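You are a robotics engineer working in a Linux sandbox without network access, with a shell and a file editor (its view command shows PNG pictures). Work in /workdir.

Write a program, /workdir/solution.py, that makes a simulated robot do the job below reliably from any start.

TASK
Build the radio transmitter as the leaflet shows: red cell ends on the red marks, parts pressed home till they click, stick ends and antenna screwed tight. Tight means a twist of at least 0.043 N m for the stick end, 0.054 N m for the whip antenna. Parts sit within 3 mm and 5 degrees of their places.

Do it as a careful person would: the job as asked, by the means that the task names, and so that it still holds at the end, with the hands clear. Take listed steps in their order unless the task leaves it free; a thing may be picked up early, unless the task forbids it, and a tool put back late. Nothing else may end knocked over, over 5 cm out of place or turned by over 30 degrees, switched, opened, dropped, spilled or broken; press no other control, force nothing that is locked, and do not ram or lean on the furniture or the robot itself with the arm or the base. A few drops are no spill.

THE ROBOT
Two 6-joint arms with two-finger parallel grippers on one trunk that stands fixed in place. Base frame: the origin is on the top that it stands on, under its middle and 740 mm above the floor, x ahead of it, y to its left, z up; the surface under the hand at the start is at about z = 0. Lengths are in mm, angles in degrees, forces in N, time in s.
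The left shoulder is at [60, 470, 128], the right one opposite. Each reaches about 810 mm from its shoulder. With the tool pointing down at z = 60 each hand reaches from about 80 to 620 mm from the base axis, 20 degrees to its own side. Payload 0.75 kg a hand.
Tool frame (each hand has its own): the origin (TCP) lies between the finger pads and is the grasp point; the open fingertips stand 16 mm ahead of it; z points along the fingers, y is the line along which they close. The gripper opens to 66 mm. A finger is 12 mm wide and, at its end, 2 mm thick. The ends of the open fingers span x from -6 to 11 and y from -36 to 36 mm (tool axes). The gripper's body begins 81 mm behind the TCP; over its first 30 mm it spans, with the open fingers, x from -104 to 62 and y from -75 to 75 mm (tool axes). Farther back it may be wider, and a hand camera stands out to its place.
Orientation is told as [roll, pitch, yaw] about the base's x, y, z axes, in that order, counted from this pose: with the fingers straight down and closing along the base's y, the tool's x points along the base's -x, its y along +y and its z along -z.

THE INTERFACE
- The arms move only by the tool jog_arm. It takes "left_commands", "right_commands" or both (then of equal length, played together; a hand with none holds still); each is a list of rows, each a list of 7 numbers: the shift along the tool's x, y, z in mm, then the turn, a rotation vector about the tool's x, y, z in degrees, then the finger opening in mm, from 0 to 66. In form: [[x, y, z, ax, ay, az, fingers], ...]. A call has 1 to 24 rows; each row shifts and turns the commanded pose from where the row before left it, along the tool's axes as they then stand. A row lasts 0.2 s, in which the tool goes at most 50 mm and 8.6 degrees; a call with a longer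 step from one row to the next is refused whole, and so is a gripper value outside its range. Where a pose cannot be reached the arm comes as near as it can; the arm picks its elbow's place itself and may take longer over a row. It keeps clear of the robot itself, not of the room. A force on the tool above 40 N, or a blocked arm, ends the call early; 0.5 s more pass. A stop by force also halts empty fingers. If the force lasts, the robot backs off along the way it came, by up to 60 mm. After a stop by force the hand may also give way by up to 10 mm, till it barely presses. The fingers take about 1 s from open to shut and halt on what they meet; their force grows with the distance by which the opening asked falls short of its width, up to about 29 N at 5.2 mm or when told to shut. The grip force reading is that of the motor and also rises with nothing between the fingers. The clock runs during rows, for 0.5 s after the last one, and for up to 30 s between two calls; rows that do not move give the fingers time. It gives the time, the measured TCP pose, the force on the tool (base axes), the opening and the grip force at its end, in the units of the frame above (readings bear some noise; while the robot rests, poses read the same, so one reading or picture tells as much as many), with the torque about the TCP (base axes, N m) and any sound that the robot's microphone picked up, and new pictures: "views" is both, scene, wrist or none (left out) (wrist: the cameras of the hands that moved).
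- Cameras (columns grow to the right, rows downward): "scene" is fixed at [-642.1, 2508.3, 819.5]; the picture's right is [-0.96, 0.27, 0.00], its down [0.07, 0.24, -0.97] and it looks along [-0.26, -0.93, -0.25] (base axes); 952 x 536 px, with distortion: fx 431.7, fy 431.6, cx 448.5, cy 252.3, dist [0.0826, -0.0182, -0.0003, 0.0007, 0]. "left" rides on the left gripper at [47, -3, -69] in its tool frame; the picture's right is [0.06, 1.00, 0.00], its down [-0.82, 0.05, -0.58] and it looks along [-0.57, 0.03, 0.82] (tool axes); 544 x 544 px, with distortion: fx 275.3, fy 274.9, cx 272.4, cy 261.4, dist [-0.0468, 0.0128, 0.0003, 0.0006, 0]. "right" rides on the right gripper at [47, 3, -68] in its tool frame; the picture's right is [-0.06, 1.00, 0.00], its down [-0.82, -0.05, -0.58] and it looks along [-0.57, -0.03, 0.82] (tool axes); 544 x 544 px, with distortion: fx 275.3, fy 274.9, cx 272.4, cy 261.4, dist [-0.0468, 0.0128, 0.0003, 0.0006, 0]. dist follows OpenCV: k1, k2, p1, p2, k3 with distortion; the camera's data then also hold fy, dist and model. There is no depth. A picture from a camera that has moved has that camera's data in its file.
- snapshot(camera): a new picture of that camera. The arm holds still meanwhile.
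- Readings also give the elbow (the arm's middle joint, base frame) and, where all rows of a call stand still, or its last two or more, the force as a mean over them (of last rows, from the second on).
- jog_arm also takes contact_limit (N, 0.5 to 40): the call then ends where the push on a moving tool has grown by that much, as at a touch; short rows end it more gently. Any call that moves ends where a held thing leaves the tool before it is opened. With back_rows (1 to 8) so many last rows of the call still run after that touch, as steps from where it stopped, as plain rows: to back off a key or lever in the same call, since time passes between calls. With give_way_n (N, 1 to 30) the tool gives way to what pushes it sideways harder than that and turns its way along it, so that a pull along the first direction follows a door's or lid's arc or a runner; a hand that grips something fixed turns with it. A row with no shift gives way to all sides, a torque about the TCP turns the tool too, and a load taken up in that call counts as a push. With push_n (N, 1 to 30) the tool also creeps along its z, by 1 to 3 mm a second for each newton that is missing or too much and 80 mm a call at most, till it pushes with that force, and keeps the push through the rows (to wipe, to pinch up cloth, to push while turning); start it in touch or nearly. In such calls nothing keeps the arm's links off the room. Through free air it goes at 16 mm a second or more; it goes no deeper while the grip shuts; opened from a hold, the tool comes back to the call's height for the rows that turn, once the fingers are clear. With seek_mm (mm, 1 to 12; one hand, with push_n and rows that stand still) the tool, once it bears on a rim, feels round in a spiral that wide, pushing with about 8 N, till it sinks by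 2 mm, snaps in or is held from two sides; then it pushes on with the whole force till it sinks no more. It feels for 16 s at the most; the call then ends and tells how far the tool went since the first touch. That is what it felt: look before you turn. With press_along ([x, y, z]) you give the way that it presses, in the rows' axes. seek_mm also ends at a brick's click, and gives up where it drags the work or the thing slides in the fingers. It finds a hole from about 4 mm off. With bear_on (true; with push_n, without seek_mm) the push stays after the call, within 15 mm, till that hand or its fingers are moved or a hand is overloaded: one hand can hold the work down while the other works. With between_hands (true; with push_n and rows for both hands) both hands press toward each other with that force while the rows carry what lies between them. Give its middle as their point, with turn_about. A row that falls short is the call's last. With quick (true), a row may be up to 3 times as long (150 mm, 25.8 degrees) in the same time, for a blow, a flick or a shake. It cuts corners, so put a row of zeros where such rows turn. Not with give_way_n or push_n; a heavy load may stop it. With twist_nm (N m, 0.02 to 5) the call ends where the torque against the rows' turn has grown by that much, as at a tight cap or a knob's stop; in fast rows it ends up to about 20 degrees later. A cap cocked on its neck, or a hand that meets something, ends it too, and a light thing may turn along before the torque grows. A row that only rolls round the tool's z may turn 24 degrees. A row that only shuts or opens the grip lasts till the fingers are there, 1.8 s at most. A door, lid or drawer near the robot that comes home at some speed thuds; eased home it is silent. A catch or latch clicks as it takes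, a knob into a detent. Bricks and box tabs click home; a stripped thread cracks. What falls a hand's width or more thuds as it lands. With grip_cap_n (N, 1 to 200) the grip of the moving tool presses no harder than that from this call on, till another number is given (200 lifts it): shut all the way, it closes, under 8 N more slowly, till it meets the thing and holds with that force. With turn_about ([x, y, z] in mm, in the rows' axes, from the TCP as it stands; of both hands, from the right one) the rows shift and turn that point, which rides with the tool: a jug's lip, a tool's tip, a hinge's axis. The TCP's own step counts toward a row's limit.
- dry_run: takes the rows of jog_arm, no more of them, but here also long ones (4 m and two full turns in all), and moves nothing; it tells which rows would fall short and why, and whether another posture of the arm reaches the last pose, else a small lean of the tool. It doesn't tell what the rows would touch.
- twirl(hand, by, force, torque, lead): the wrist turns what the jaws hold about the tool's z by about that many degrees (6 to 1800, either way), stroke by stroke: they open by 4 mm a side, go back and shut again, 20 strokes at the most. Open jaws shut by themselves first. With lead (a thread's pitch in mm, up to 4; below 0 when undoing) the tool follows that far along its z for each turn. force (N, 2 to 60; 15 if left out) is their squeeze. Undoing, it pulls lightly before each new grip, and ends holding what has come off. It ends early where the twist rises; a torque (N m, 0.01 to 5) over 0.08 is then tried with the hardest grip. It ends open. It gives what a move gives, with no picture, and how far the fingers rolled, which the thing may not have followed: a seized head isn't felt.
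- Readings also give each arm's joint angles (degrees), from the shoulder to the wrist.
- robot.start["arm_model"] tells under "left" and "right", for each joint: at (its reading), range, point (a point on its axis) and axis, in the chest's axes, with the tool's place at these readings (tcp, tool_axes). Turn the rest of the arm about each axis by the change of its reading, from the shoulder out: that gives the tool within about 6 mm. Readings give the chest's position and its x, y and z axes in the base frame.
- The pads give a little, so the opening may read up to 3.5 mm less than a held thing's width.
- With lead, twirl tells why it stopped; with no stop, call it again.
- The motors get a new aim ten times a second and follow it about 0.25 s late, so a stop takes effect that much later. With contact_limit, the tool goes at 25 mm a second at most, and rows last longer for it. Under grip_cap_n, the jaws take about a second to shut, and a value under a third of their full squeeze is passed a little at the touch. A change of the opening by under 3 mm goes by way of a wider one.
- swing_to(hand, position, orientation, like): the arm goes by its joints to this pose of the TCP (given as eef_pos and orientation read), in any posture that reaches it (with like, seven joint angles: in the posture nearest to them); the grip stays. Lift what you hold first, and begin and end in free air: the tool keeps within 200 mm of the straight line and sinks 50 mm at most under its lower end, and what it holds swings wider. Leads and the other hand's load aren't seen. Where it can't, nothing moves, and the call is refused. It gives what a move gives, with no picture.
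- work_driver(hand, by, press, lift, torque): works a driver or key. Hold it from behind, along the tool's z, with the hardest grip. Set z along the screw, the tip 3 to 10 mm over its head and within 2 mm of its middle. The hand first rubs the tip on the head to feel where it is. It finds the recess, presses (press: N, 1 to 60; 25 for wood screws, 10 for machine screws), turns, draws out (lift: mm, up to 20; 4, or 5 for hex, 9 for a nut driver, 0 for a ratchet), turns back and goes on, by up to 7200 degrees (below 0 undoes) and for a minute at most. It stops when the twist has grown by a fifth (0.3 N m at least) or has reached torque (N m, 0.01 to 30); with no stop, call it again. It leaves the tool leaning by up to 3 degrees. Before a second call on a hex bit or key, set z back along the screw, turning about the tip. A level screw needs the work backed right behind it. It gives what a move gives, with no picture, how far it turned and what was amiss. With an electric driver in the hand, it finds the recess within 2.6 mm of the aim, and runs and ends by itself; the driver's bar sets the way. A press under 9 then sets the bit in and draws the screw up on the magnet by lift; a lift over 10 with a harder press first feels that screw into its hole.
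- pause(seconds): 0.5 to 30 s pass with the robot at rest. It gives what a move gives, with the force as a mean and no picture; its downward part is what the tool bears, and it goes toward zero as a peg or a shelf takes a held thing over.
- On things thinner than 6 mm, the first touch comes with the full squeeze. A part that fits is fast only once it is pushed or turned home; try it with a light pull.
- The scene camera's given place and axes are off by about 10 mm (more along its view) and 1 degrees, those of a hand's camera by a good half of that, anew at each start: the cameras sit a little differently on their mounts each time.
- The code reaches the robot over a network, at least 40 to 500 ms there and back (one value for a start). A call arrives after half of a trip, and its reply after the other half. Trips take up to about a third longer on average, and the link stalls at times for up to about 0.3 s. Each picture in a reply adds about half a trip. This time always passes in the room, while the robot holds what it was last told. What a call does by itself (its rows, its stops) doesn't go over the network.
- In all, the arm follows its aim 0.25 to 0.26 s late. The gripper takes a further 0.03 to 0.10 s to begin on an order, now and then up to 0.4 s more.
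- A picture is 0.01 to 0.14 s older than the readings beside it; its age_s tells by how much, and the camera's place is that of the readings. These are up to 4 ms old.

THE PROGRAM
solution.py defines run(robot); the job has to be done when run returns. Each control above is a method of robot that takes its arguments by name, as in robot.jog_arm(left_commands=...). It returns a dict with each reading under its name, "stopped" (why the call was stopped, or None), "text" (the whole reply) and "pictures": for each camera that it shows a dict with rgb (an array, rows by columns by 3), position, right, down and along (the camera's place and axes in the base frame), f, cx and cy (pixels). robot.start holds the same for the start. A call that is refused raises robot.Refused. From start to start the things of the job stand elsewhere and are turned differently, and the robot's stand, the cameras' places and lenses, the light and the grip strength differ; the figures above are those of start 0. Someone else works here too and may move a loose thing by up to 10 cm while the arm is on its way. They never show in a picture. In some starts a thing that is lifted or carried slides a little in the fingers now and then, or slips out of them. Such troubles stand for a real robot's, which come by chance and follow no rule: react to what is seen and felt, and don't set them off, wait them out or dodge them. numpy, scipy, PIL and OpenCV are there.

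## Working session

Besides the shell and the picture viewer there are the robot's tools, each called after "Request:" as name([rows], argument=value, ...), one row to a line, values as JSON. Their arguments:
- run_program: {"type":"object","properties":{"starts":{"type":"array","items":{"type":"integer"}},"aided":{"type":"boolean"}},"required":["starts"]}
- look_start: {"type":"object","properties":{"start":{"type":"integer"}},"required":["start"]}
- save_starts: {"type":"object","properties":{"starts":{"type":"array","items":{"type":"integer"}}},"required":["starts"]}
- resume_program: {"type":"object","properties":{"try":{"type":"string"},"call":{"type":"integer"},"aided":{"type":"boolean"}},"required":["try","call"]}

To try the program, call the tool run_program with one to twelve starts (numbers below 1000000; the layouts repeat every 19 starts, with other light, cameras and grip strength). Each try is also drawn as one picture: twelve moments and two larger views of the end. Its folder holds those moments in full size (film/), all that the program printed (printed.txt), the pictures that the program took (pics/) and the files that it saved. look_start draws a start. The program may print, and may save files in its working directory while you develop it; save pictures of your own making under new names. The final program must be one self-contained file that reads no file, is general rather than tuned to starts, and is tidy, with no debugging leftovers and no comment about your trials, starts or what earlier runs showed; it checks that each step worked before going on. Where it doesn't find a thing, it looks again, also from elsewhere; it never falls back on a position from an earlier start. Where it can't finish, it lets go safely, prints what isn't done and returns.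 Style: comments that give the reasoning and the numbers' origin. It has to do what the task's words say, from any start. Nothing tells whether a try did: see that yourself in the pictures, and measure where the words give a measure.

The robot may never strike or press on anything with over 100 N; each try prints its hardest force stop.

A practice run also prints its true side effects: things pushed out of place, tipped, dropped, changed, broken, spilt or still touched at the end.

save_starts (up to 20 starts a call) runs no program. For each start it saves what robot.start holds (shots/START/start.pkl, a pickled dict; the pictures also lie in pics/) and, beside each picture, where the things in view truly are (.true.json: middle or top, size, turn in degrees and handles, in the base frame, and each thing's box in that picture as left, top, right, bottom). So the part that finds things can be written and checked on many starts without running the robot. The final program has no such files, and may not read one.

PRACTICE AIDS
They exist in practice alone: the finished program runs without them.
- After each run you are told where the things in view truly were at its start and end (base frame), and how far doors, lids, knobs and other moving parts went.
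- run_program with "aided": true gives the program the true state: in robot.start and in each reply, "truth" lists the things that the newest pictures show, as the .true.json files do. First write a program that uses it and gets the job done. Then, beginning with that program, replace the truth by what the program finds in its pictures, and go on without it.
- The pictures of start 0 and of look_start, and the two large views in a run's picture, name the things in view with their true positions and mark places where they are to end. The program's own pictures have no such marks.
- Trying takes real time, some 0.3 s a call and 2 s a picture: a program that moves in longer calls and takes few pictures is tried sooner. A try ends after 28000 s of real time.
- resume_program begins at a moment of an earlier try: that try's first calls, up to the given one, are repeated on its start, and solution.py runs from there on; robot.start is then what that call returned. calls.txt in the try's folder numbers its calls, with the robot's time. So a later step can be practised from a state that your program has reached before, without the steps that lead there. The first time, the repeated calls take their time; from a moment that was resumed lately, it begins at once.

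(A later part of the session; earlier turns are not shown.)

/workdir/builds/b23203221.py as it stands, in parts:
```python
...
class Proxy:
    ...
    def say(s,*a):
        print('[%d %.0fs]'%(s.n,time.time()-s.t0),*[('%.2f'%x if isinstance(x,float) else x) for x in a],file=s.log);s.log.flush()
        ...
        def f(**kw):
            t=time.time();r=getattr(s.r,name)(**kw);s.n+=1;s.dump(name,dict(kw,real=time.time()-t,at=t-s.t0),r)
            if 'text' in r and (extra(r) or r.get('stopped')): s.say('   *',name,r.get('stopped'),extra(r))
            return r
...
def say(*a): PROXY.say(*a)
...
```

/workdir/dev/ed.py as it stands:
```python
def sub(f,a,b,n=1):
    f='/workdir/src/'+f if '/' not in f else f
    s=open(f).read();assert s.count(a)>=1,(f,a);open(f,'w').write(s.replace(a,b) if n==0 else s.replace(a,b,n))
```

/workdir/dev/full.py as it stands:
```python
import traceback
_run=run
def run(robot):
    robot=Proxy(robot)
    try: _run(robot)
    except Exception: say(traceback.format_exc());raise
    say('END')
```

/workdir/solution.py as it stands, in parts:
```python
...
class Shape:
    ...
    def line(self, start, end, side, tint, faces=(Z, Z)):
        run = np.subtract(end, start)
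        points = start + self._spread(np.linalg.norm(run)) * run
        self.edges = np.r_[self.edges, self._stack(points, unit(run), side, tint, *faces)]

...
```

```bash
cd /workdir && cat src/i_hand.py
```

```text
# ---------------------------------------------------------------- handling a part

CRUISE = 100.0  # fingertips and loads travel this high: over the antenna (90 mm), the tallest thing near
PRESSES = (10, 18, 25, 31, 37)  # N; the clips take from 8 to 31, and the arm stops at 40


def travel(arm, target, load=None, **options):
    """Straight up, across above everything, and down to the target."""
    def aloft(pose):
        lowest = (pose @ load.pose)[2, 3] if load else apply(pose, Z * TIP)[2]
        return arm.pulled_in(shifted(pose, Z * max(CRUISE - lowest, 0)))

    arm.move(aloft(arm.pose), aloft(target), target, pace=(30, 45, 25), **options)


def withdraw(arm, kind):
    """Rise from round a part, and look back at it from above."""
    rises = kind.lift / 2, kind.lift, kind.hover
    return arm.look(*(arm.leaned_out(shifted(arm.pose, Z * rise)) for rise in rises), pace=(8, 10, 20))


def press_until_snap(arm, point, forces=PRESSES):
    """Press harder and harder until a clip is heard; then take the load off the arm."""
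    for force in forces:
        if "snap" in arm.sounds:
            break
        try:
            arm.bear(force, point)
        except Trouble:
            break  # the arm's own limit on force
        say('   press', force, apply(arm.pose, Z * TIP), 'F', np.array(arm.reply[arm.side + '_contact_force']), arm.sounds)  # DEV
    arm.bear(0, point)
    return "snap" in arm.sounds


class Load:
    """A part between the fingers."""

    def __init__(self, grasp, part):
        self.grasp, self.part, self.kind, self.arm = grasp, part, grasp.kind, grasp.arm
        # The pads centre the part and square it; only along them does it stay where it stood.
        ideal, standing = inverse(grasp.tool), inverse(self.arm.pose) @ part.pose
        self.pose = shifted(ideal, (standing - ideal)[:3, 3] * (1, 0, 1))  # in the tool's frame
        self.measured = False
        self.offset = np.zeros(2)  # by how much it is aimed aside, against the arm's drift on the way down

    @property
    def place(self):
        return self.arm.pose @ self.pose

    def held(self):
        return self.arm.opening == 0 and -4.5 < self.arm.width - self.grasp.width < 3

    def check(self):
        if not self.held():
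            raise Trouble(f"the {self.kind.name} is not in the fingers")

    def see(self, picture, shape=None):
        """Measure how the part sits in the fingers.

        The first picture has the plain table behind it.  Over the case, edges behind the part can make
        it seem nearer than it is, so a later picture counts only if it shows a slide or a pivot.
        """
        self.check()
        shape, tool = shape or self.kind.shape, inverse(self.arm.chain.mount())
        axes = inverse(self.pose) @ frame(place=Z * (TIP - 4))
        about_pads = np.linalg.inv(carry(axes))

        def prior(shift, pivot):
            leeway = 0.25 if self.measured else 1  # between the pads it can only slide and pivot
            return about_pads.T @ spread((shift, 0.5 * leeway, shift), (0.7 * leeway, pivot, leeway)) @ about_pads

        before = tool @ self.pose
        fit = fit_part(picture, shape, before, prior(0.7, 2))
        if fit.support < 0.6:
            trials = [tool @ leaned(self.pose, Z * (TIP - 4), Y, angle) for angle in range(-24, 25, 4)]
            for start in search_edges(picture, shape, trials, grid((tool[:3, 0], 8, 1), (tool[:3, 2], 9, 1.5)), 3):
                other = fit_part(picture, shape, start, prior(3, 5), (6, 4, 2.5, 2))
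                fit = other if other.support > fit.support + 0.12 else fit
        was, now = (picture.project(apply(pose, Z * self.kind.size[2])) for pose in (before, fit.pose))
        moved = np.linalg.norm(now - was) > 1.8 or np.linalg.norm(gap(before, fit.pose)[3:]) * self.kind.size[0] > 110
        say('   held', fit.support, fit.votes, 'change', gap(before, fit.pose), 'vs ideal', gap(inverse(self.grasp.tool), inverse(tool) @ fit.pose), 'w', self.arm.width, 'SLID' * int(moved and self.measured))  # DEV
        if fit.support > 0.4 and (moved or not self.measured):
            self.pose, self.measured = inverse(tool) @ fit.pose, True
        keep('held', self.arm.side, self.kind.name, tool @ self.pose, self.arm.chain.mount(), self.arm.width)  # DEV

    def tool_for(self, place):
        return place @ inverse(self.pose)

    def sink(self, base, *heights, pace=3):
        """Move down over a pose, perhaps into touch, and learn how the arm drifts meanwhile."""
        self.arm.move(*(self.tool_for(base @ level(*self.offset, z)) for z in heights), pace=pace, free=False)
        place = gap(base, self.place)
        self.offset = np.clip(self.offset - 0.4 * place[:2], -1.5, 1.5)
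        say('   sink to', heights[-1], place, 'aim', self.offset, 'F', np.array(self.arm.reply[self.arm.side + '_contact_force']))  # DEV
        return place[2]

    def lower(self, base, floor, stride=5.0):
        """Go down over a pose until the part stops or is at the floor.

        The force reading is too rough for a touch, but the arm is soft: a stride that is blocked
        presses with no more than some 2 N for each mm.
        """
        while (before := gap(base, self.place)[2]) > floor + 0.7:
            wanted = max(before - stride, floor - 1.5)
            if before - self.sink(base, wanted) < 0.4 * (before - wanted):
                return


def pick(part, grasp):
    """Take a part that has just been seen from above."""
    arm, lift = grasp.arm, part.kind.lift

    def over(height):
        return shifted(part.pose @ grasp.tool, Z * height)

    arm.move(over(lift), pace=10)
    arm.settle(over(lift), (2, 4, 2))
    arm.move(over(3), pace=8)
    arm.move(over(0), pace=8)
    arm.settle(over(0), (1, 1, 1))
    say('   down', np.array(arm.miss(over(0))))  # DEV
    arm.grip(0)
    return Load(grasp, part)


def set_down(load, goal):
    """Stand a part on the table, and return a picture of it from above."""
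    arm = load.arm
    travel(arm, arm.pulled_in(load.tool_for(shifted(goal, Z * 20))), load, views="wrist")
    load.see(arm.picture())
    arm.move(load.tool_for(shifted(goal, Z * 5)), pace=6)
    load.lower(goal, -4, stride=3.5)
    load.part.pose, load.part.stance = level(*load.place[:2, 3], 0, yaw_of(load.place)), STANDING[load.kind]
    arm.bear(0, load.place[:3, 3])  # or the arm would jump as it lets go
    arm.grip(load.grasp.width + 2 * PLAY)
    return withdraw(arm, load.kind)


# ---------------------------------------------------------------- fitting a part

STROKE = 160.0  # the last joint turns this far each way for a screw; its stops are at 175
LEAD = 0.7  # mm that a screw sinks in one turn
# The pads slip at about 0.006 N m for each N of squeeze.  A screw is run down with so light a grip
# that an early end of its thread cannot turn the case; its last turn is slow, with the hardest grip.
LIGHT_GRIP, SNUG = 10.0, 0.035
TIGHTER = 1.4  # the twist asked for over the twist needed


class Fitting:
    """One part on its way into its place on the case.  The goal is its pose there."""

    def __init__(self, table, grasp, goal):
        self.table, self.grasp, self.arm, self.kind = table, grasp, grasp.arm, grasp.kind
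        self.part = Part(self.kind, shifted(goal, -Z * self.kind.turns * LEAD))
        self.below = shifted(goal, -Z * self.kind.seat)
        self.site = table.case @ self.below  # on the table under the goal, as the arm last saw it
        self.free_turn = 360 * self.kind.turns - 100  # how far a screw surely still runs freely

    def among(self, pose):
        """The part's shape with all that can hide it at a pose over the site."""
        return copy(self.kind.shape).add(self.table.assembly(self.part), inverse(self.below @ pose), edges=False)

    def see_site(self, picture, pose):
        """Measure the site afresh, with the part at a pose in front of it."""
        self.site = self.table.see_case(picture, self.part, pose) @ self.below

    def see(self, load):
        """Part and case are measured in one picture, so the arm's errors drop out between them."""
        picture = self.arm.picture()
        load.see(picture, self.among(inverse(self.site) @ load.place))
        self.see_site(picture, load.place)
        say('  seen offset', gap(self.site, load.place))  # DEV
        return gap(self.site, load.place)

    def enter(self, load):
        """Line the part up just over its place, let it down and press it; tell whether a clip took it.

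        If it lands on the rim, it is lifted for a new try; and so it is, once, if its clip stays silent.
        """
        def over(height):
            return load.tool_for(self.site @ level(0, 0, kind.rim + height))

        arm, kind, pressed = self.arm, self.kind, False
        arm.sounds = ""
        travel(arm, arm.pulled_in(over(18)), load, views="wrist")
        self.see(load)
        for attempt in range(7):
            for height in (4.5, 4, 3.5):
                arm.move(over(height), pace=6, views="wrist")
                offset = self.see(load)
                if np.hypot(*offset[:2]) < 0.9 and abs(offset[5]) * kind.size[0] < 40:
                    break
            load.sink(self.site, kind.rim + 2.5, kind.rim - 2.5, pace=2.5)
            load.lower(self.site, kind.seat)
            arm.look()
            offset = self.see(load)
            highest = offset[2] + np.radians(abs(offset[3:5])) @ kind.size[1::-1] / 2
            if highest < kind.gate or "snap" in arm.sounds:
                say('  ENTERED', kind.name, attempt, highest)  # DEV
                snapped = press_until_snap(arm, apply(load.place, Z * kind.grip), PRESSES if kind.clip else ())
                if snapped or pressed or not kind.clip:
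                    return snapped
                pressed = True
            say('  BLOCKED', kind.name, highest)  # DEV
            arm.move(over(10), pace=6, free=False, rest=1)
        raise Trouble(f"the {kind.name} does not go into its place")

    def leave(self):
        """Let go, unless the fingers have shut beside the part, and rise clear of its top."""
        arm, kind = self.arm, self.kind
        if arm.opening == 0 and arm.width > 5:
            arm.grip(self.grasp.width + 2 * PLAY)
        rise = kind.rim + kind.top + 8 - apply(arm.pose, Z * TIP)[2]
        if rise > 0:
            arm.move(*(arm.leaned_out(shifted(arm.pose, Z * rise * share)) for share in (0.5, 1)), pace=9, rest=0)

    def stance(self, tips):
        """The most upright pose in reach with the fingertips at a height over the site."""
        arm, place = self.arm, apply(self.site, Z * (tips + TIP))
        yaw = arm.bearing(upright(*place, 0)) + STROKE if self.kind.turns else yaw_of(self.site) + self.grasp.yaw
        return arm.leaned_out(upright(*place, yaw))

    def in_place(self):
        """Look from above whether the part has stayed in its place; if it seems not, look from higher up."""
        arm, kind = self.arm, self.kind
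        self.site, arm.opening = self.table.case @ self.below, self.grasp.width + 2 * PLAY
        for higher in (0, 25):
            travel(arm, self.stance(kind.seat + kind.grip + kind.hover + higher), views="wrist")
            picture = arm.picture()
            self.see_site(picture, self.site @ level(0, 0, kind.seat))
            view, prior = inverse(picture.camera) @ self.site, spread((0.7, 0.7, 1.5), (1, 1, 1.5 if kind.symmetry else 0.1))
            fit = max((fit_edges(picture, self.among(level(0, 0, z)), view @ level(0, 0, z), prior, reaches=(3, 2, 2))
                       for z in kind.seat + np.array([-3, 0, 3])), key=lambda one: one.support)
            keep('left', None, kind.name, fit.pose, None, None)  # DEV
            say('  LEFT AT', kind.name, fit.support, fit.votes, gap(view, fit.pose))  # DEV
            if fit.support > 0.45 and gap(view, fit.pose)[2] < kind.gate + 1:
                return True
        return False

    def push_home(self):
        """Press on the part's top with both fingertips, next to its edges and clear of any knob."""
        arm, kind = self.arm, self.kind
        arm.opening = 3 if kind is CELL else self.grasp.width - 6
        top = kind.gate + kind.size[2]
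        arm.move(self.stance(top + 12), self.stance(top + 4), pace=8)
        arm.settle(self.stance(top + 4), (1, 2, 2))
        for tips in np.arange(top, top + kind.seat - kind.gate - 3, -3):
            arm.move(self.stance(tips), pace=3, free=False)
            if apply(arm.pose, Z * TIP)[2] > tips + 2:
                break
        if not press_until_snap(arm, apply(arm.pose, Z * TIP)):
            raise Trouble(f"the {kind.name} does not click home")

    def check_grip(self):
        if self.arm.width < self.kind.size[0] - 4:
            raise Trouble(f"the fingers have lost the {self.kind.name}")

    def tighten(self):
        """One slow stroke.  Tell how far it went before the twist rose; infinite if that never did.

        The twist counts from the start of a call, so each call is preceded by a small turn back.
        """
        arm = self.arm
        start = arm.clockwise * arm.joints[5]
        for onset in range(0, 250, 55):
            if onset:
                arm.spin(start + onset)
            stopped = arm.spin(start + onset + 64, 3, twist_nm=TIGHTER * self.kind.twist)
            say('  slow', stopped, arm.clockwise * arm.joints[5] - start, arm.width, np.array(arm.reply[arm.side + '_ft_torque']), arm.sounds)  # DEV
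            self.check_grip()
            if stopped:
                return arm.clockwise * arm.joints[5] - start
        return np.inf

    def screw(self):
        """Come down round the part and turn it, stroke by stroke, till it is tight in two grips running."""
        arm, kind, turned = self.arm, self.kind, np.inf
        middle = kind.seat - kind.turns * LEAD / 2  # the pads are long enough for all of its way down
        tips = middle + min(kind.grip, 7)  # on the antenna's thick foot, where the pads hold best
        arm.settle(self.stance(kind.seat + kind.grip + kind.hover), (2, 4, 2))
        arm.move(*(self.stance(height) for height in np.linspace(kind.seat + kind.top + 6, tips, 3)), pace=8)
        for stroke in range(20):
            arm.opening, running = kind.size[0] + 2 * PLAY, self.free_turn > 2 * STROKE
            arm.spin(-STROKE, views="wrist")
            self.see_site(arm.picture(), self.site @ level(0, 0, middle))
            say('  centre', np.array(arm.miss(self.stance(tips))), lean_of(self.stance(tips)))  # DEV
            arm.settle(self.stance(tips), (1.5, 3, 2))
            arm.grip(0, LIGHT_GRIP if running else HARDEST_GRIP)
            arm.bear(2, apply(arm.pose, Z * TIP), rest=0)  # so that the thread takes
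            say('  gripped', arm.width, arm.reply[arm.side + '_gripper_force'], np.array(arm.miss(self.stance(tips))))  # DEV
            self.check_grip()
            if not arm.near(self.stance(tips), (2.5, 4.5, 3)):  # the turn would wring it out of the pads
                continue
            if running:
                self.free_turn = 0 if arm.spin(STROKE, 16, twist_nm=SNUG) else self.free_turn - 2 * STROKE
                say('  stroke', stroke, self.free_turn, arm.joints[5] * arm.clockwise + STROKE, arm.width, np.array(arm.reply[arm.side + '_ft_torque']), arm.sounds)  # DEV
                self.check_grip()
            else:
                before, turned = turned, self.tighten()
                if before < np.inf and turned < 35:  # the arm and the pads give some 20 degrees
                    say('  TIGHT', stroke)  # DEV
                    return
        raise Trouble(f"the {kind.name} does not get tight")
```

```bash
cd /workdir && cat src/j_job.py; cat dev/proxy.py; ls runs | tail -20; ls runs/027_start102; cat runs/027_start102/printed.txt
```

```text
# ---------------------------------------------------------------- the job

# Places to look from, as distance and angle from a shoulder.  They were chosen so that the two
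# cameras together see every spot that a hand can reach at least twice.
LOOKOUTS = ((200, 15), (175, 40), (200, 80), (380, 75), (470, 55), (450, 15), (325, 25))
# Views of the case that tell the arm's errors apart: turn of the hand, height and outward lean.
CALIBRATION_VIEWS = ((0, 160, 0), (80, 130, 0), (-80, 130, 0), (0, 125, 20), (150, 140, 5))


def lookout(arm, radius, angle, height=260):
    yaw = -np.sign(arm.chain.shoulder[1]) * angle
    x, y, _ = arm.chain.shoulder + radius * turn(Z * yaw) @ X
    return upright(x, y, height, yaw)


class Job:
    def __init__(self, robot):
        self.arms = [Arm(robot, side) for side in ("left", "right")]
        self.table = Table()
        self.load = None  # the part that is in a hand
        self.fitting = None  # the part that is in its place but not yet fast

    def park(self, arm):
        rest = lookout(arm, 230, 25, 200)
        if distance(arm.pose, rest) > 20:
            travel(arm, rest, rest=0)

    def call_up(self, arm):
        """One arm works at a time; the other waits at its own side."""
        for other in self.arms:
            if other is not arm:
                self.park(other)

    def look_from(self, arm, pose):
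        self.call_up(arm)
        arm.opening = OPEN
        travel(arm, pose, views="wrist")
        return arm.picture()

    def find_tool(self, arm):
        """Measure how the camera sits on its mount, from the fingers in its pictures."""
        for angle in (25, 60, 0):
            arm.opening = OPEN
            views = [(arm.look(lookout(arm, 230, angle, 200)), finger_shape(arm.width))]
            for opening in (40, 15):
                arm.grip(opening)
                views.append((arm.look(), finger_shape(arm.width)))
            fit = find_fingers(arm.chain, views)
            say(arm.side, 'fingers', fit.support)  # DEV
            if fit.support > 0.8:
                arm.chain.errors[MOUNT] = gap(arm.chain.given_mount, inverse(fit.pose))
                return fit
        raise Trouble(f"the {arm.side} camera does not show the fingers")

    def locate_case(self):
        for place, arm in product(((400, 55), (300, 45), *LOOKOUTS), self.arms):
            case = find_case(self.look_from(arm, lookout(arm, *place)), self.table.assembly())
            if case is not None:
                self.table.case = case
                return
        raise Trouble("the case is not to be found")

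    def sight_case(self, arm, turned, height, lean):
        middle = apply(self.table.case, (0, 6, DECK))
        bearing = arm.bearing(upright(*middle, 0))
        pose = upright(*middle[:2], height, bearing + turned) @ frame(place=-10 * X)
        poses = (leaned(pose, middle, np.cross(turn(Z * bearing) @ X, Z), angle) for angle in range(lean, 45, 3))
        pose = next((pose for pose in poses if arm.stretch(pose) < REACH and arm.posture(pose) is not None), None)
        if pose is None:
            return Fit(np.eye(4))
        picture = self.look_from(arm, pose)
        trials = [frame(turn(Z * roll)) @ inverse(picture.camera) @ self.table.case for roll in range(-8, 9, 4)]
        starts = search_edges(picture, CASE, trials, grid((X, 48, 4), (Y, 48, 4), (Z, 15, 15)), 5)
        return max((fit_edges(picture, CASE, start, spread(30, 6), reaches=(12, 8, 5, 3, 2)) for start in starts),
                   key=lambda fit: fit.votes, default=Fit(np.eye(4)))

    def calibrate(self):
        """Learn each arm's errors from the case.  It must stand still meanwhile, or this starts over."""
        fingers = {arm.chain: self.find_tool(arm) for arm in self.arms[::-1]}
        for _ in range(3):
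            self.locate_case()
            sights, misfits = [], [0]
            for arm, view in product(self.arms, CALIBRATION_VIEWS):
                fit = self.sight_case(arm, *view)
                if fit.support > 0.7:
                    sights.append((arm.chain, arm.joints, fit))
                    self.table.case, misfits = calibrate(sights, fingers, self.table.case)
                    arm.take(arm.reply)
                say(arm.side, view, 'sight', fit.support, fit.votes, float(max(misfits)))  # DEV
            if max(misfits) < 2.5 and all(sum(sight[0] is chain for sight in sights) >= 3 for chain in fingers):
                return
        raise Trouble("the arms' readings and the pictures do not agree")

    def survey(self):
        """Find all parts that are still loose; where one is missing, look again from other places."""
        table, charts = self.table, []
        wanted = [kind for kind in LEAFLET for _ in table.free_sites(kind)]
        for further, aside, height in ((0, 0, 260), (-20, 12, 210), (15, -15, 230)):
            for arm, (radius, angle) in product(self.arms, LOOKOUTS):
                charts.append(Chart(self.look_from(arm, lookout(arm, radius + further, angle + aside, height))))
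            table.loose = []
            table.loose = find_parts(charts, wanted, table.blocks(), table.decoys)
            say('SURVEY', len(table.loose), len(wanted), *['%s %d,%d,%d %.2f;' % (p.kind.name, *p.pose[:2, 3], yaw_of(p.pose), p.score) for p in table.loose])  # DEV
            if len(table.loose) == len(wanted):
                break
            table.decoys = []  # one of them may have been the real part after all
        table.clutter = Clutter(charts, table.blocks())

    def see_part(self, picture, part):
        """Measure a loose part from close by.  From afar its front may have been mistaken."""
        fit = match(picture, part.stance, part.spot(), 12)
        keep('pick', None, part.kind.name, fit.pose, None, None)  # DEV
        say('   part', fit.support, fit.votes, gap(part.pose, picture.camera @ fit.pose))  # DEV
        if fit.support > 0.55:
            part.pose = picture.camera @ fit.pose
        return fit.support > 0.55

    def approach(self, part, grasp):
        """Hover over a part and measure it; tell whether it is still as it was planned for."""
        arm, planned = grasp.arm, part.pose
        hover = shifted(planned @ grasp.tool, Z * part.kind.hover)
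        self.call_up(arm)
        arm.opening = grasp.width + 2 * PLAY
        travel(arm, arm.pulled_in(hover), views="wrist")
        if not self.see_part(arm.picture(), part):
            # Glare can blot it out, but not from another side as well.
            if not self.see_part(arm.look(arm.pulled_in(shifted(hover, Z * 25 + hover[:3, 0] * 35))), part):
                self.table.decoys.append(part)
                raise Trouble(f"the {part.kind.name} is not where it was")
        change = gap(planned, part.pose)
        return np.hypot(*change[:2]) < 10 and abs(change[5]) < 12

    def fetch(self, kind):
        """Bring a part of this kind into a hand that can set it in its place; return its pose there."""
        table = self.table
        for _ in range(6):
            plan, part = min(((Planner(table, self.arms, part, site).best(), part) for part in table.loose
                              if part.kind is kind for site in table.free_sites(kind)),
                             key=lambda entry: entry[0].cost, default=(None, None))
            if part is None or plan.grasp is None:
                raise Trouble(f"no {kind.name} is within reach")
            say('PLAN', kind.name, part.pose[:2, 3], plan.grasp.arm.side, plan.grasp.yaw, plan.grasp.lean, plan.cost, 'relay' if plan.relay else '', plan.goal[:2, 3], yaw_of(plan.goal))  # DEV
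            if not self.approach(part, plan.grasp):
                continue
            arm, load = plan.grasp.arm, pick(part, plan.grasp)
            load.check()
            self.load = load
            load.see(withdraw(arm, kind))
            if not plan.relay:
                return plan.goal
            self.see_part(set_down(load, plan.goal), part)
            self.load = None
        raise Trouble(f"the {kind.name} does not get to the case")

    def place(self, kind):
        """Fetch a part and leave it in its place."""
        goal = self.fetch(kind)
        fitting = Fitting(self.table, self.load.grasp, goal)
        snapped = fitting.enter(self.load)
        self.table.loose.remove(self.load.part)
        self.table.fitted.append(fitting.part)
        self.load, self.fitting = None, None if snapped else fitting
        fitting.leave()

    def secure(self):
        """See that a part which no clip has taken is in its place, and make it fast."""
        fitting, kind = self.fitting, self.fitting.kind
        if kind.turns:  # the arm that can stand straightest over it
            over = upright(*fitting.site[:2, 3], 80, 0)
            fitting.arm = min(self.arms, key=lambda arm: (max(arm.stretch(over), 586), arm is not fitting.arm))
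        self.call_up(fitting.arm)
        if not fitting.in_place():
            self.table.fitted.remove(fitting.part)
            self.fitting = None
            raise Trouble(f"the {kind.name} has not stayed in its place")
        if kind.turns:
            fitting.screw()
        elif kind.clip:
            say('  NO SNAP', kind.name)  # DEV
            fitting.push_home()
        fitting.leave()
        self.fitting = None

    def free_hands(self):
        load, self.load = self.load, None
        if load and load.held():
            set_down(load, Planner(self.table, self.arms, load.part, load.kind.sites[0]).refuge(load.grasp))
        if self.fitting:
            self.fitting.leave()

    def build(self):
        self.calibrate()
        self.survey()
        self.assemble()  # DEV

    def assemble(self):  # DEV
        for kind in LEAFLET:
            failures = 0
            while self.fitting or self.table.free_sites(kind):
                PROXY.save(self)  # DEV
                try:
                    self.secure() if self.fitting else self.place(kind)
                except Trouble as trouble:
                    print(f"Trouble: {trouble}.")
                    say('TROUBLE', trouble)  # DEV
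                    failures += 1
                    if failures > 5:
                        raise
                    # Things may have been moved or have fallen, so all is looked at afresh.
                    self.free_hands()
                    self.locate_case()
                    self.survey()

    def finish(self):
        """Tell what is not done, and leave the hands empty and clear."""
        undone = [f"{kind.name} not fitted" for kind in LEAFLET for _ in self.table.free_sites(kind)]
        undone += [f"{self.fitting.kind.name} not fast"] if self.fitting else []
        print("Not done: " + ", ".join(undone) + "." if undone else "The transmitter is built.")
        self.free_hands()
        for arm in self.arms:
            arm.grip(max(arm.opening, arm.width + 2 * PLAY))
            self.park(arm)


def run(robot):
    job = Job(robot)
    for stage in job.build, job.finish:
        try:
            stage()
        except Trouble as trouble:
            print(f"Giving up: {trouble}.")
import pickle,time,sys
np.set_printoptions(precision=2,suppress=True,linewidth=190)
PROXY=None
def the_proxy(): return PROXY
class Proxy:
    def __init__(s,robot,n=0):
        global PROXY;PROXY=s
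        s.r=robot;s.start=robot.start;s.Refused=robot.Refused;s.n=n;s.f=open('calls.pkl','wb');s.log=open('log.txt','w');s.t0=time.time();s.dump('start',{},robot.start)
    def __reduce__(s): return the_proxy,()
    def dump(s,name,kw,r):
        r=dict(r)
        for k,p in (r.get('pictures') or {}).items():
            if k!='scene': cv2.imwrite(f'p{s.n:04d}_{k}.png',p['rgb'][...,::-1])
        r['pictures']={k:{a:b for a,b in p.items() if a!='rgb'} for k,p in (r.get('pictures') or {}).items()};pickle.dump((s.n,name,kw,r),s.f);s.f.flush()
    def say(s,*a):
        print('[%d %.0fs]'%(s.n,time.time()-s.t0),*[('%.2f'%x if isinstance(x,float) else x) for x in a],file=s.log);s.log.flush()
    def save(s,obj):
        with open(f'state{s.n}.pkl','wb') as f:
            p=pickle.Pickler(f);p.persistent_id=lambda o:o.name if isinstance(o,Kind) else str(STANCES.index(o)) if isinstance(o,Stance) else None;p.dump(obj)
        s.say('STATE saved')
    def __getattr__(s,name):
        def f(**kw):
            t=time.time();r=getattr(s.r,name)(**kw);s.n+=1;s.dump(name,dict(kw,real=time.time()-t,at=t-s.t0),r)
            if 'text' in r and (extra(r) or r.get('stopped')): s.say('   *',name,r.get('stopped'),extra(r))
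            return r
        return f
def say(*a): PROXY.say(*a)
def keep(tag,*items):
    with open('fits.pkl','ab') as f: pickle.dump((PROXY.n,tag,*items),f)
STD=('clock','chest','left_','right_','left joints','right joints','truth')
def extra(r): return [l for l in r['text'].split('\n') if not l.startswith(STD)]

def resume(robot,run,n):
    import glob
    robot=Proxy(robot,n);u=pickle.Unpickler(open(glob.glob(f'/workdir/runs/{run}*/state{n}.pkl')[0],'rb'));u.persistent_load=({k.name:k for k in LEAFLET}|{str(i):s for i,s in enumerate(STANCES)}).get
    return robot,u.load()
024_start55
024_start56
024_start57
024_start64
024_start65
025_start51
026_start58
026_start59
026_start60
026_start61
026_start62
026_start63
026_start66
026_start67
026_start70
026_start72
026_start75
026_start76
027_start101
027_start102
calls.txt
film
film.png
pics
printed.txt
solution.py
Trouble: a pose is out of reach.
Trouble: a pose is out of reach.
The transmitter is built.
```

```bash
cd /workdir && wc -l runs/027_start102/calls.txt && head -5 runs/027_start102/calls.txt | cut -c1-250; ls runs/027_start102/pics | head; ls runs/027_start102/pics | wc -l; cat dev/res.py; cat dev/chk.py
```

```text
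601 runs/027_start102/calls.txt
1 0.8 s swing_to
2 3.9 s jog_arm
3 5.1 s jog_arm
4 5.9 s jog_arm
5 7.2 s jog_arm
000_left.json
000_left.png
000_right.json
000_right.png
000_scene.json
000_scene.png
002_right.json
002_right.png
005_right.json
005_right.png
420
import traceback
def run(robot):
    robot,job=resume(robot,RUN,CALL)
    if not hasattr(job,'fitting'): job.fitting=None
    for p in job.table.fitted: p.pose[2,3]=p.kind.seat-p.kind.turns*LEAD
    try:
        for stage in job.assemble,job.finish:
            try: stage()
            except Trouble as t: say('GIVING UP',t)
    except Exception: say(traceback.format_exc());raise
    say('END')
# last true place of every part relative to the case, from aided runs
from see import *
ZT={'screen module':31,'button module':33.5,'trim wheel':38,'round cell':29.5,'battery cover':31,'stick gimbal':43,'gimbal bezel':38,'stick end':66,'whip antenna':73}
K={k:KINDS[v if v!='end' else 'stick end'] for k,v in NAMES.items()}
for run in sorted(sum((glob.glob('/workdir/runs/'+r+'*') for r in sys.argv[1:]),[])):
    last={}
    for n,name,kw,r in calls(run):
        T=r.get('truth') or [];c=[t for t in T if 'case' in t['name']]
        if not c: continue
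        P=level(*c[0]['centre'][:2],0,c[0]['yaw'])@level(0,-6)
        for t in T:
            if t['name'] not in K: continue
            q=apply(inverse(P),t['centre'])
            for s in K[t['name']].sites:
                if np.hypot(*(q[:2]-s))<12 and q[2]<ZT[t['name']]+12: last[t['name'],s]=(n,*(q[:2]-s),q[2]-ZT[t['name']],wrapped(t['yaw']-c[0]['yaw'],K[t['name']].symmetry or 1e-3),t['tilt'])
    bad=[(k.name,s,last.get((nm,s))) for nm,k in K.items() for s in k.sites if (nm,s) not in last or np.hypot(*last[nm,s][1:3])>2.2 or abs(last[nm,s][3])>.9 or abs(last[nm,s][4])>2.5 or (last[nm,s][5]>1.5 and k is not CELL)]
    print(run.split('/')[-1],'OK' if not bad else [(a,b,np.array(c) if c else None) for a,b,c in bad])
```

View /workdir/runs/027_start102/film.png

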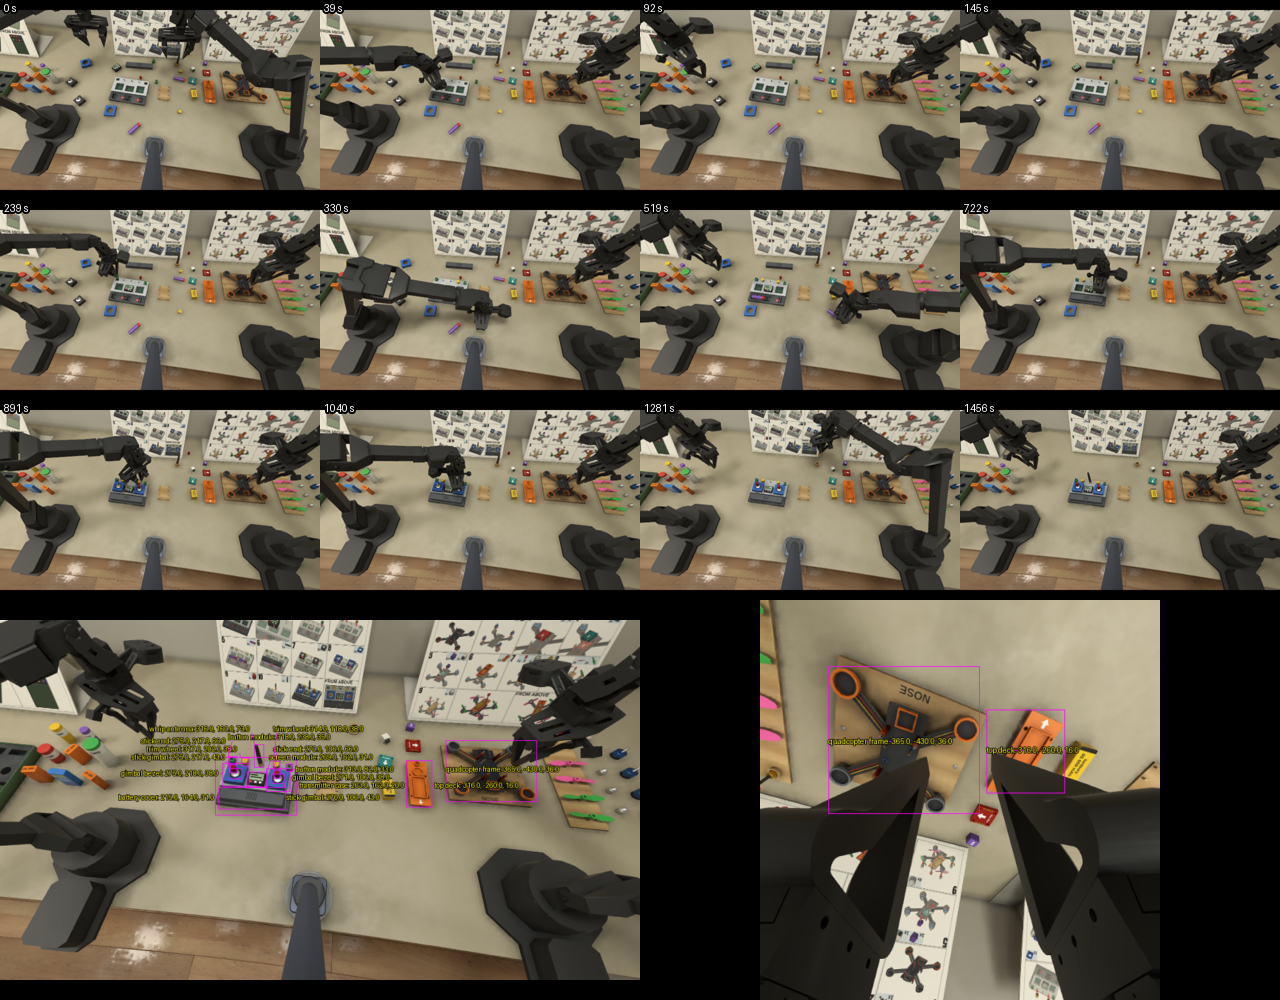

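```bash
cd /workdir && cp solution.py dev/final_027.py && cp -r src dev/src_v6 && cd dev && python - <<'P'
from ed import sub
sub('j_job.py',"say('TROUBLE', trouble)  # DEV","say('TROUBLE', trouble, [(f.name, f.line[:60]) for f in traceback.extract_tb(trouble.__traceback__)][1:])  # DEV")
P
cd .. && bash dev/build.sh dev/full.py && cat dev/ed.py
```

```text
def sub(f,a,b,n=1):
    f='/workdir/src/'+f if '/' not in f else f
    s=open(f).read();assert s.count(a)>=1,(f,a);open(f,'w').write(s.replace(a,b) if n==0 else s.replace(a,b,n))
```

Request:
run_program(starts=[102], aided=true)

```text
start 102: the program ran to its end; ended at 1243 s after 515 calls; force stops 0; side effects: none; picture: runs/028_start102/film.png
truly, at the start (base frame, mm): transmitter case middle [272.0, 158.0, 20.0], turned -94.0 degrees; stick gimbal middle [190.0, 400.0, 23.0], turned -123.0 degrees; stick gimbal middle [293.0, 483.0, 23.0], turned -24.0 degrees; screen module middle [422.0, 265.0, 11.0], turned -38.0 degrees; gimbal bezel middle [152.0, 234.0, 8.0], turned 3.0 degrees; stick end middle [369.0, 114.0, 8.0], turned -9.0 degrees; button module middle [349.0, 22.0, 14.0], turned 166.0 degrees; trim wheel middle [438.0, -111.0, 8.0], turned 150.0 degrees; round cell middle [383.0, -105.0, 9.0], turned -102.0 degrees; gimbal bezel middle [437.0, 455.0, 8.0], turned 119.0 degrees; stick end middle [587.0, -161.0, 8.0], turned 95.0 degrees; button module middle [496.0, 53.0, 14.0], turned -41.0 degrees; trim wheel middle [185.0, -110.0, 8.0], turned 19.0 degrees; round cell middle [77.0, 100.0, 9.0], turned -41.0 degrees; battery cover middle [453.0, 134.0, 11.0], turned 91.0 degrees; whip antenna middle [490.0, -90.0, 48.0], turned -90.0 degrees
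truly, at the end (base frame, mm): transmitter case middle [264.0, 164.0, 20.0], turned -94.0 degrees; stick gimbal middle [278.0, 219.0, 43.0], turned -5.0 degrees; stick gimbal middle [269.0, 108.0, 43.0], turned -94.0 degrees; screen module middle [270.0, 164.0, 31.0], turned -94.0 degrees; gimbal bezel middle [270.0, 107.0, 38.0], turned 86.0 degrees; stick end middle [269.0, 108.0, 66.0], turned -73.0 degrees; button module middle [311.0, 82.0, 34.0], turned 86.0 degrees; trim wheel middle [320.0, 202.0, 38.0], turned -100.0 degrees; gimbal bezel middle [278.0, 219.0, 38.0], turned -4.0 degrees; stick end middle [278.0, 219.0, 66.0], turned -115.0 degrees; button module middle [323.0, 238.0, 34.0], turned -95.0 degrees; trim wheel middle [314.0, 118.0, 38.0], turned 45.0 degrees; battery cover middle [216.0, 168.0, 31.0], turned 86.0 degrees; whip antenna middle [317.0, 160.0, 73.0], turned -63.0 degrees; quadcopter frame middle [365.0, -430.0, 36.0], turned -90.0 degrees; top deck middle [316.0, -260.0, 16.0], turned -90.0 degrees
The transmitter is built.
```

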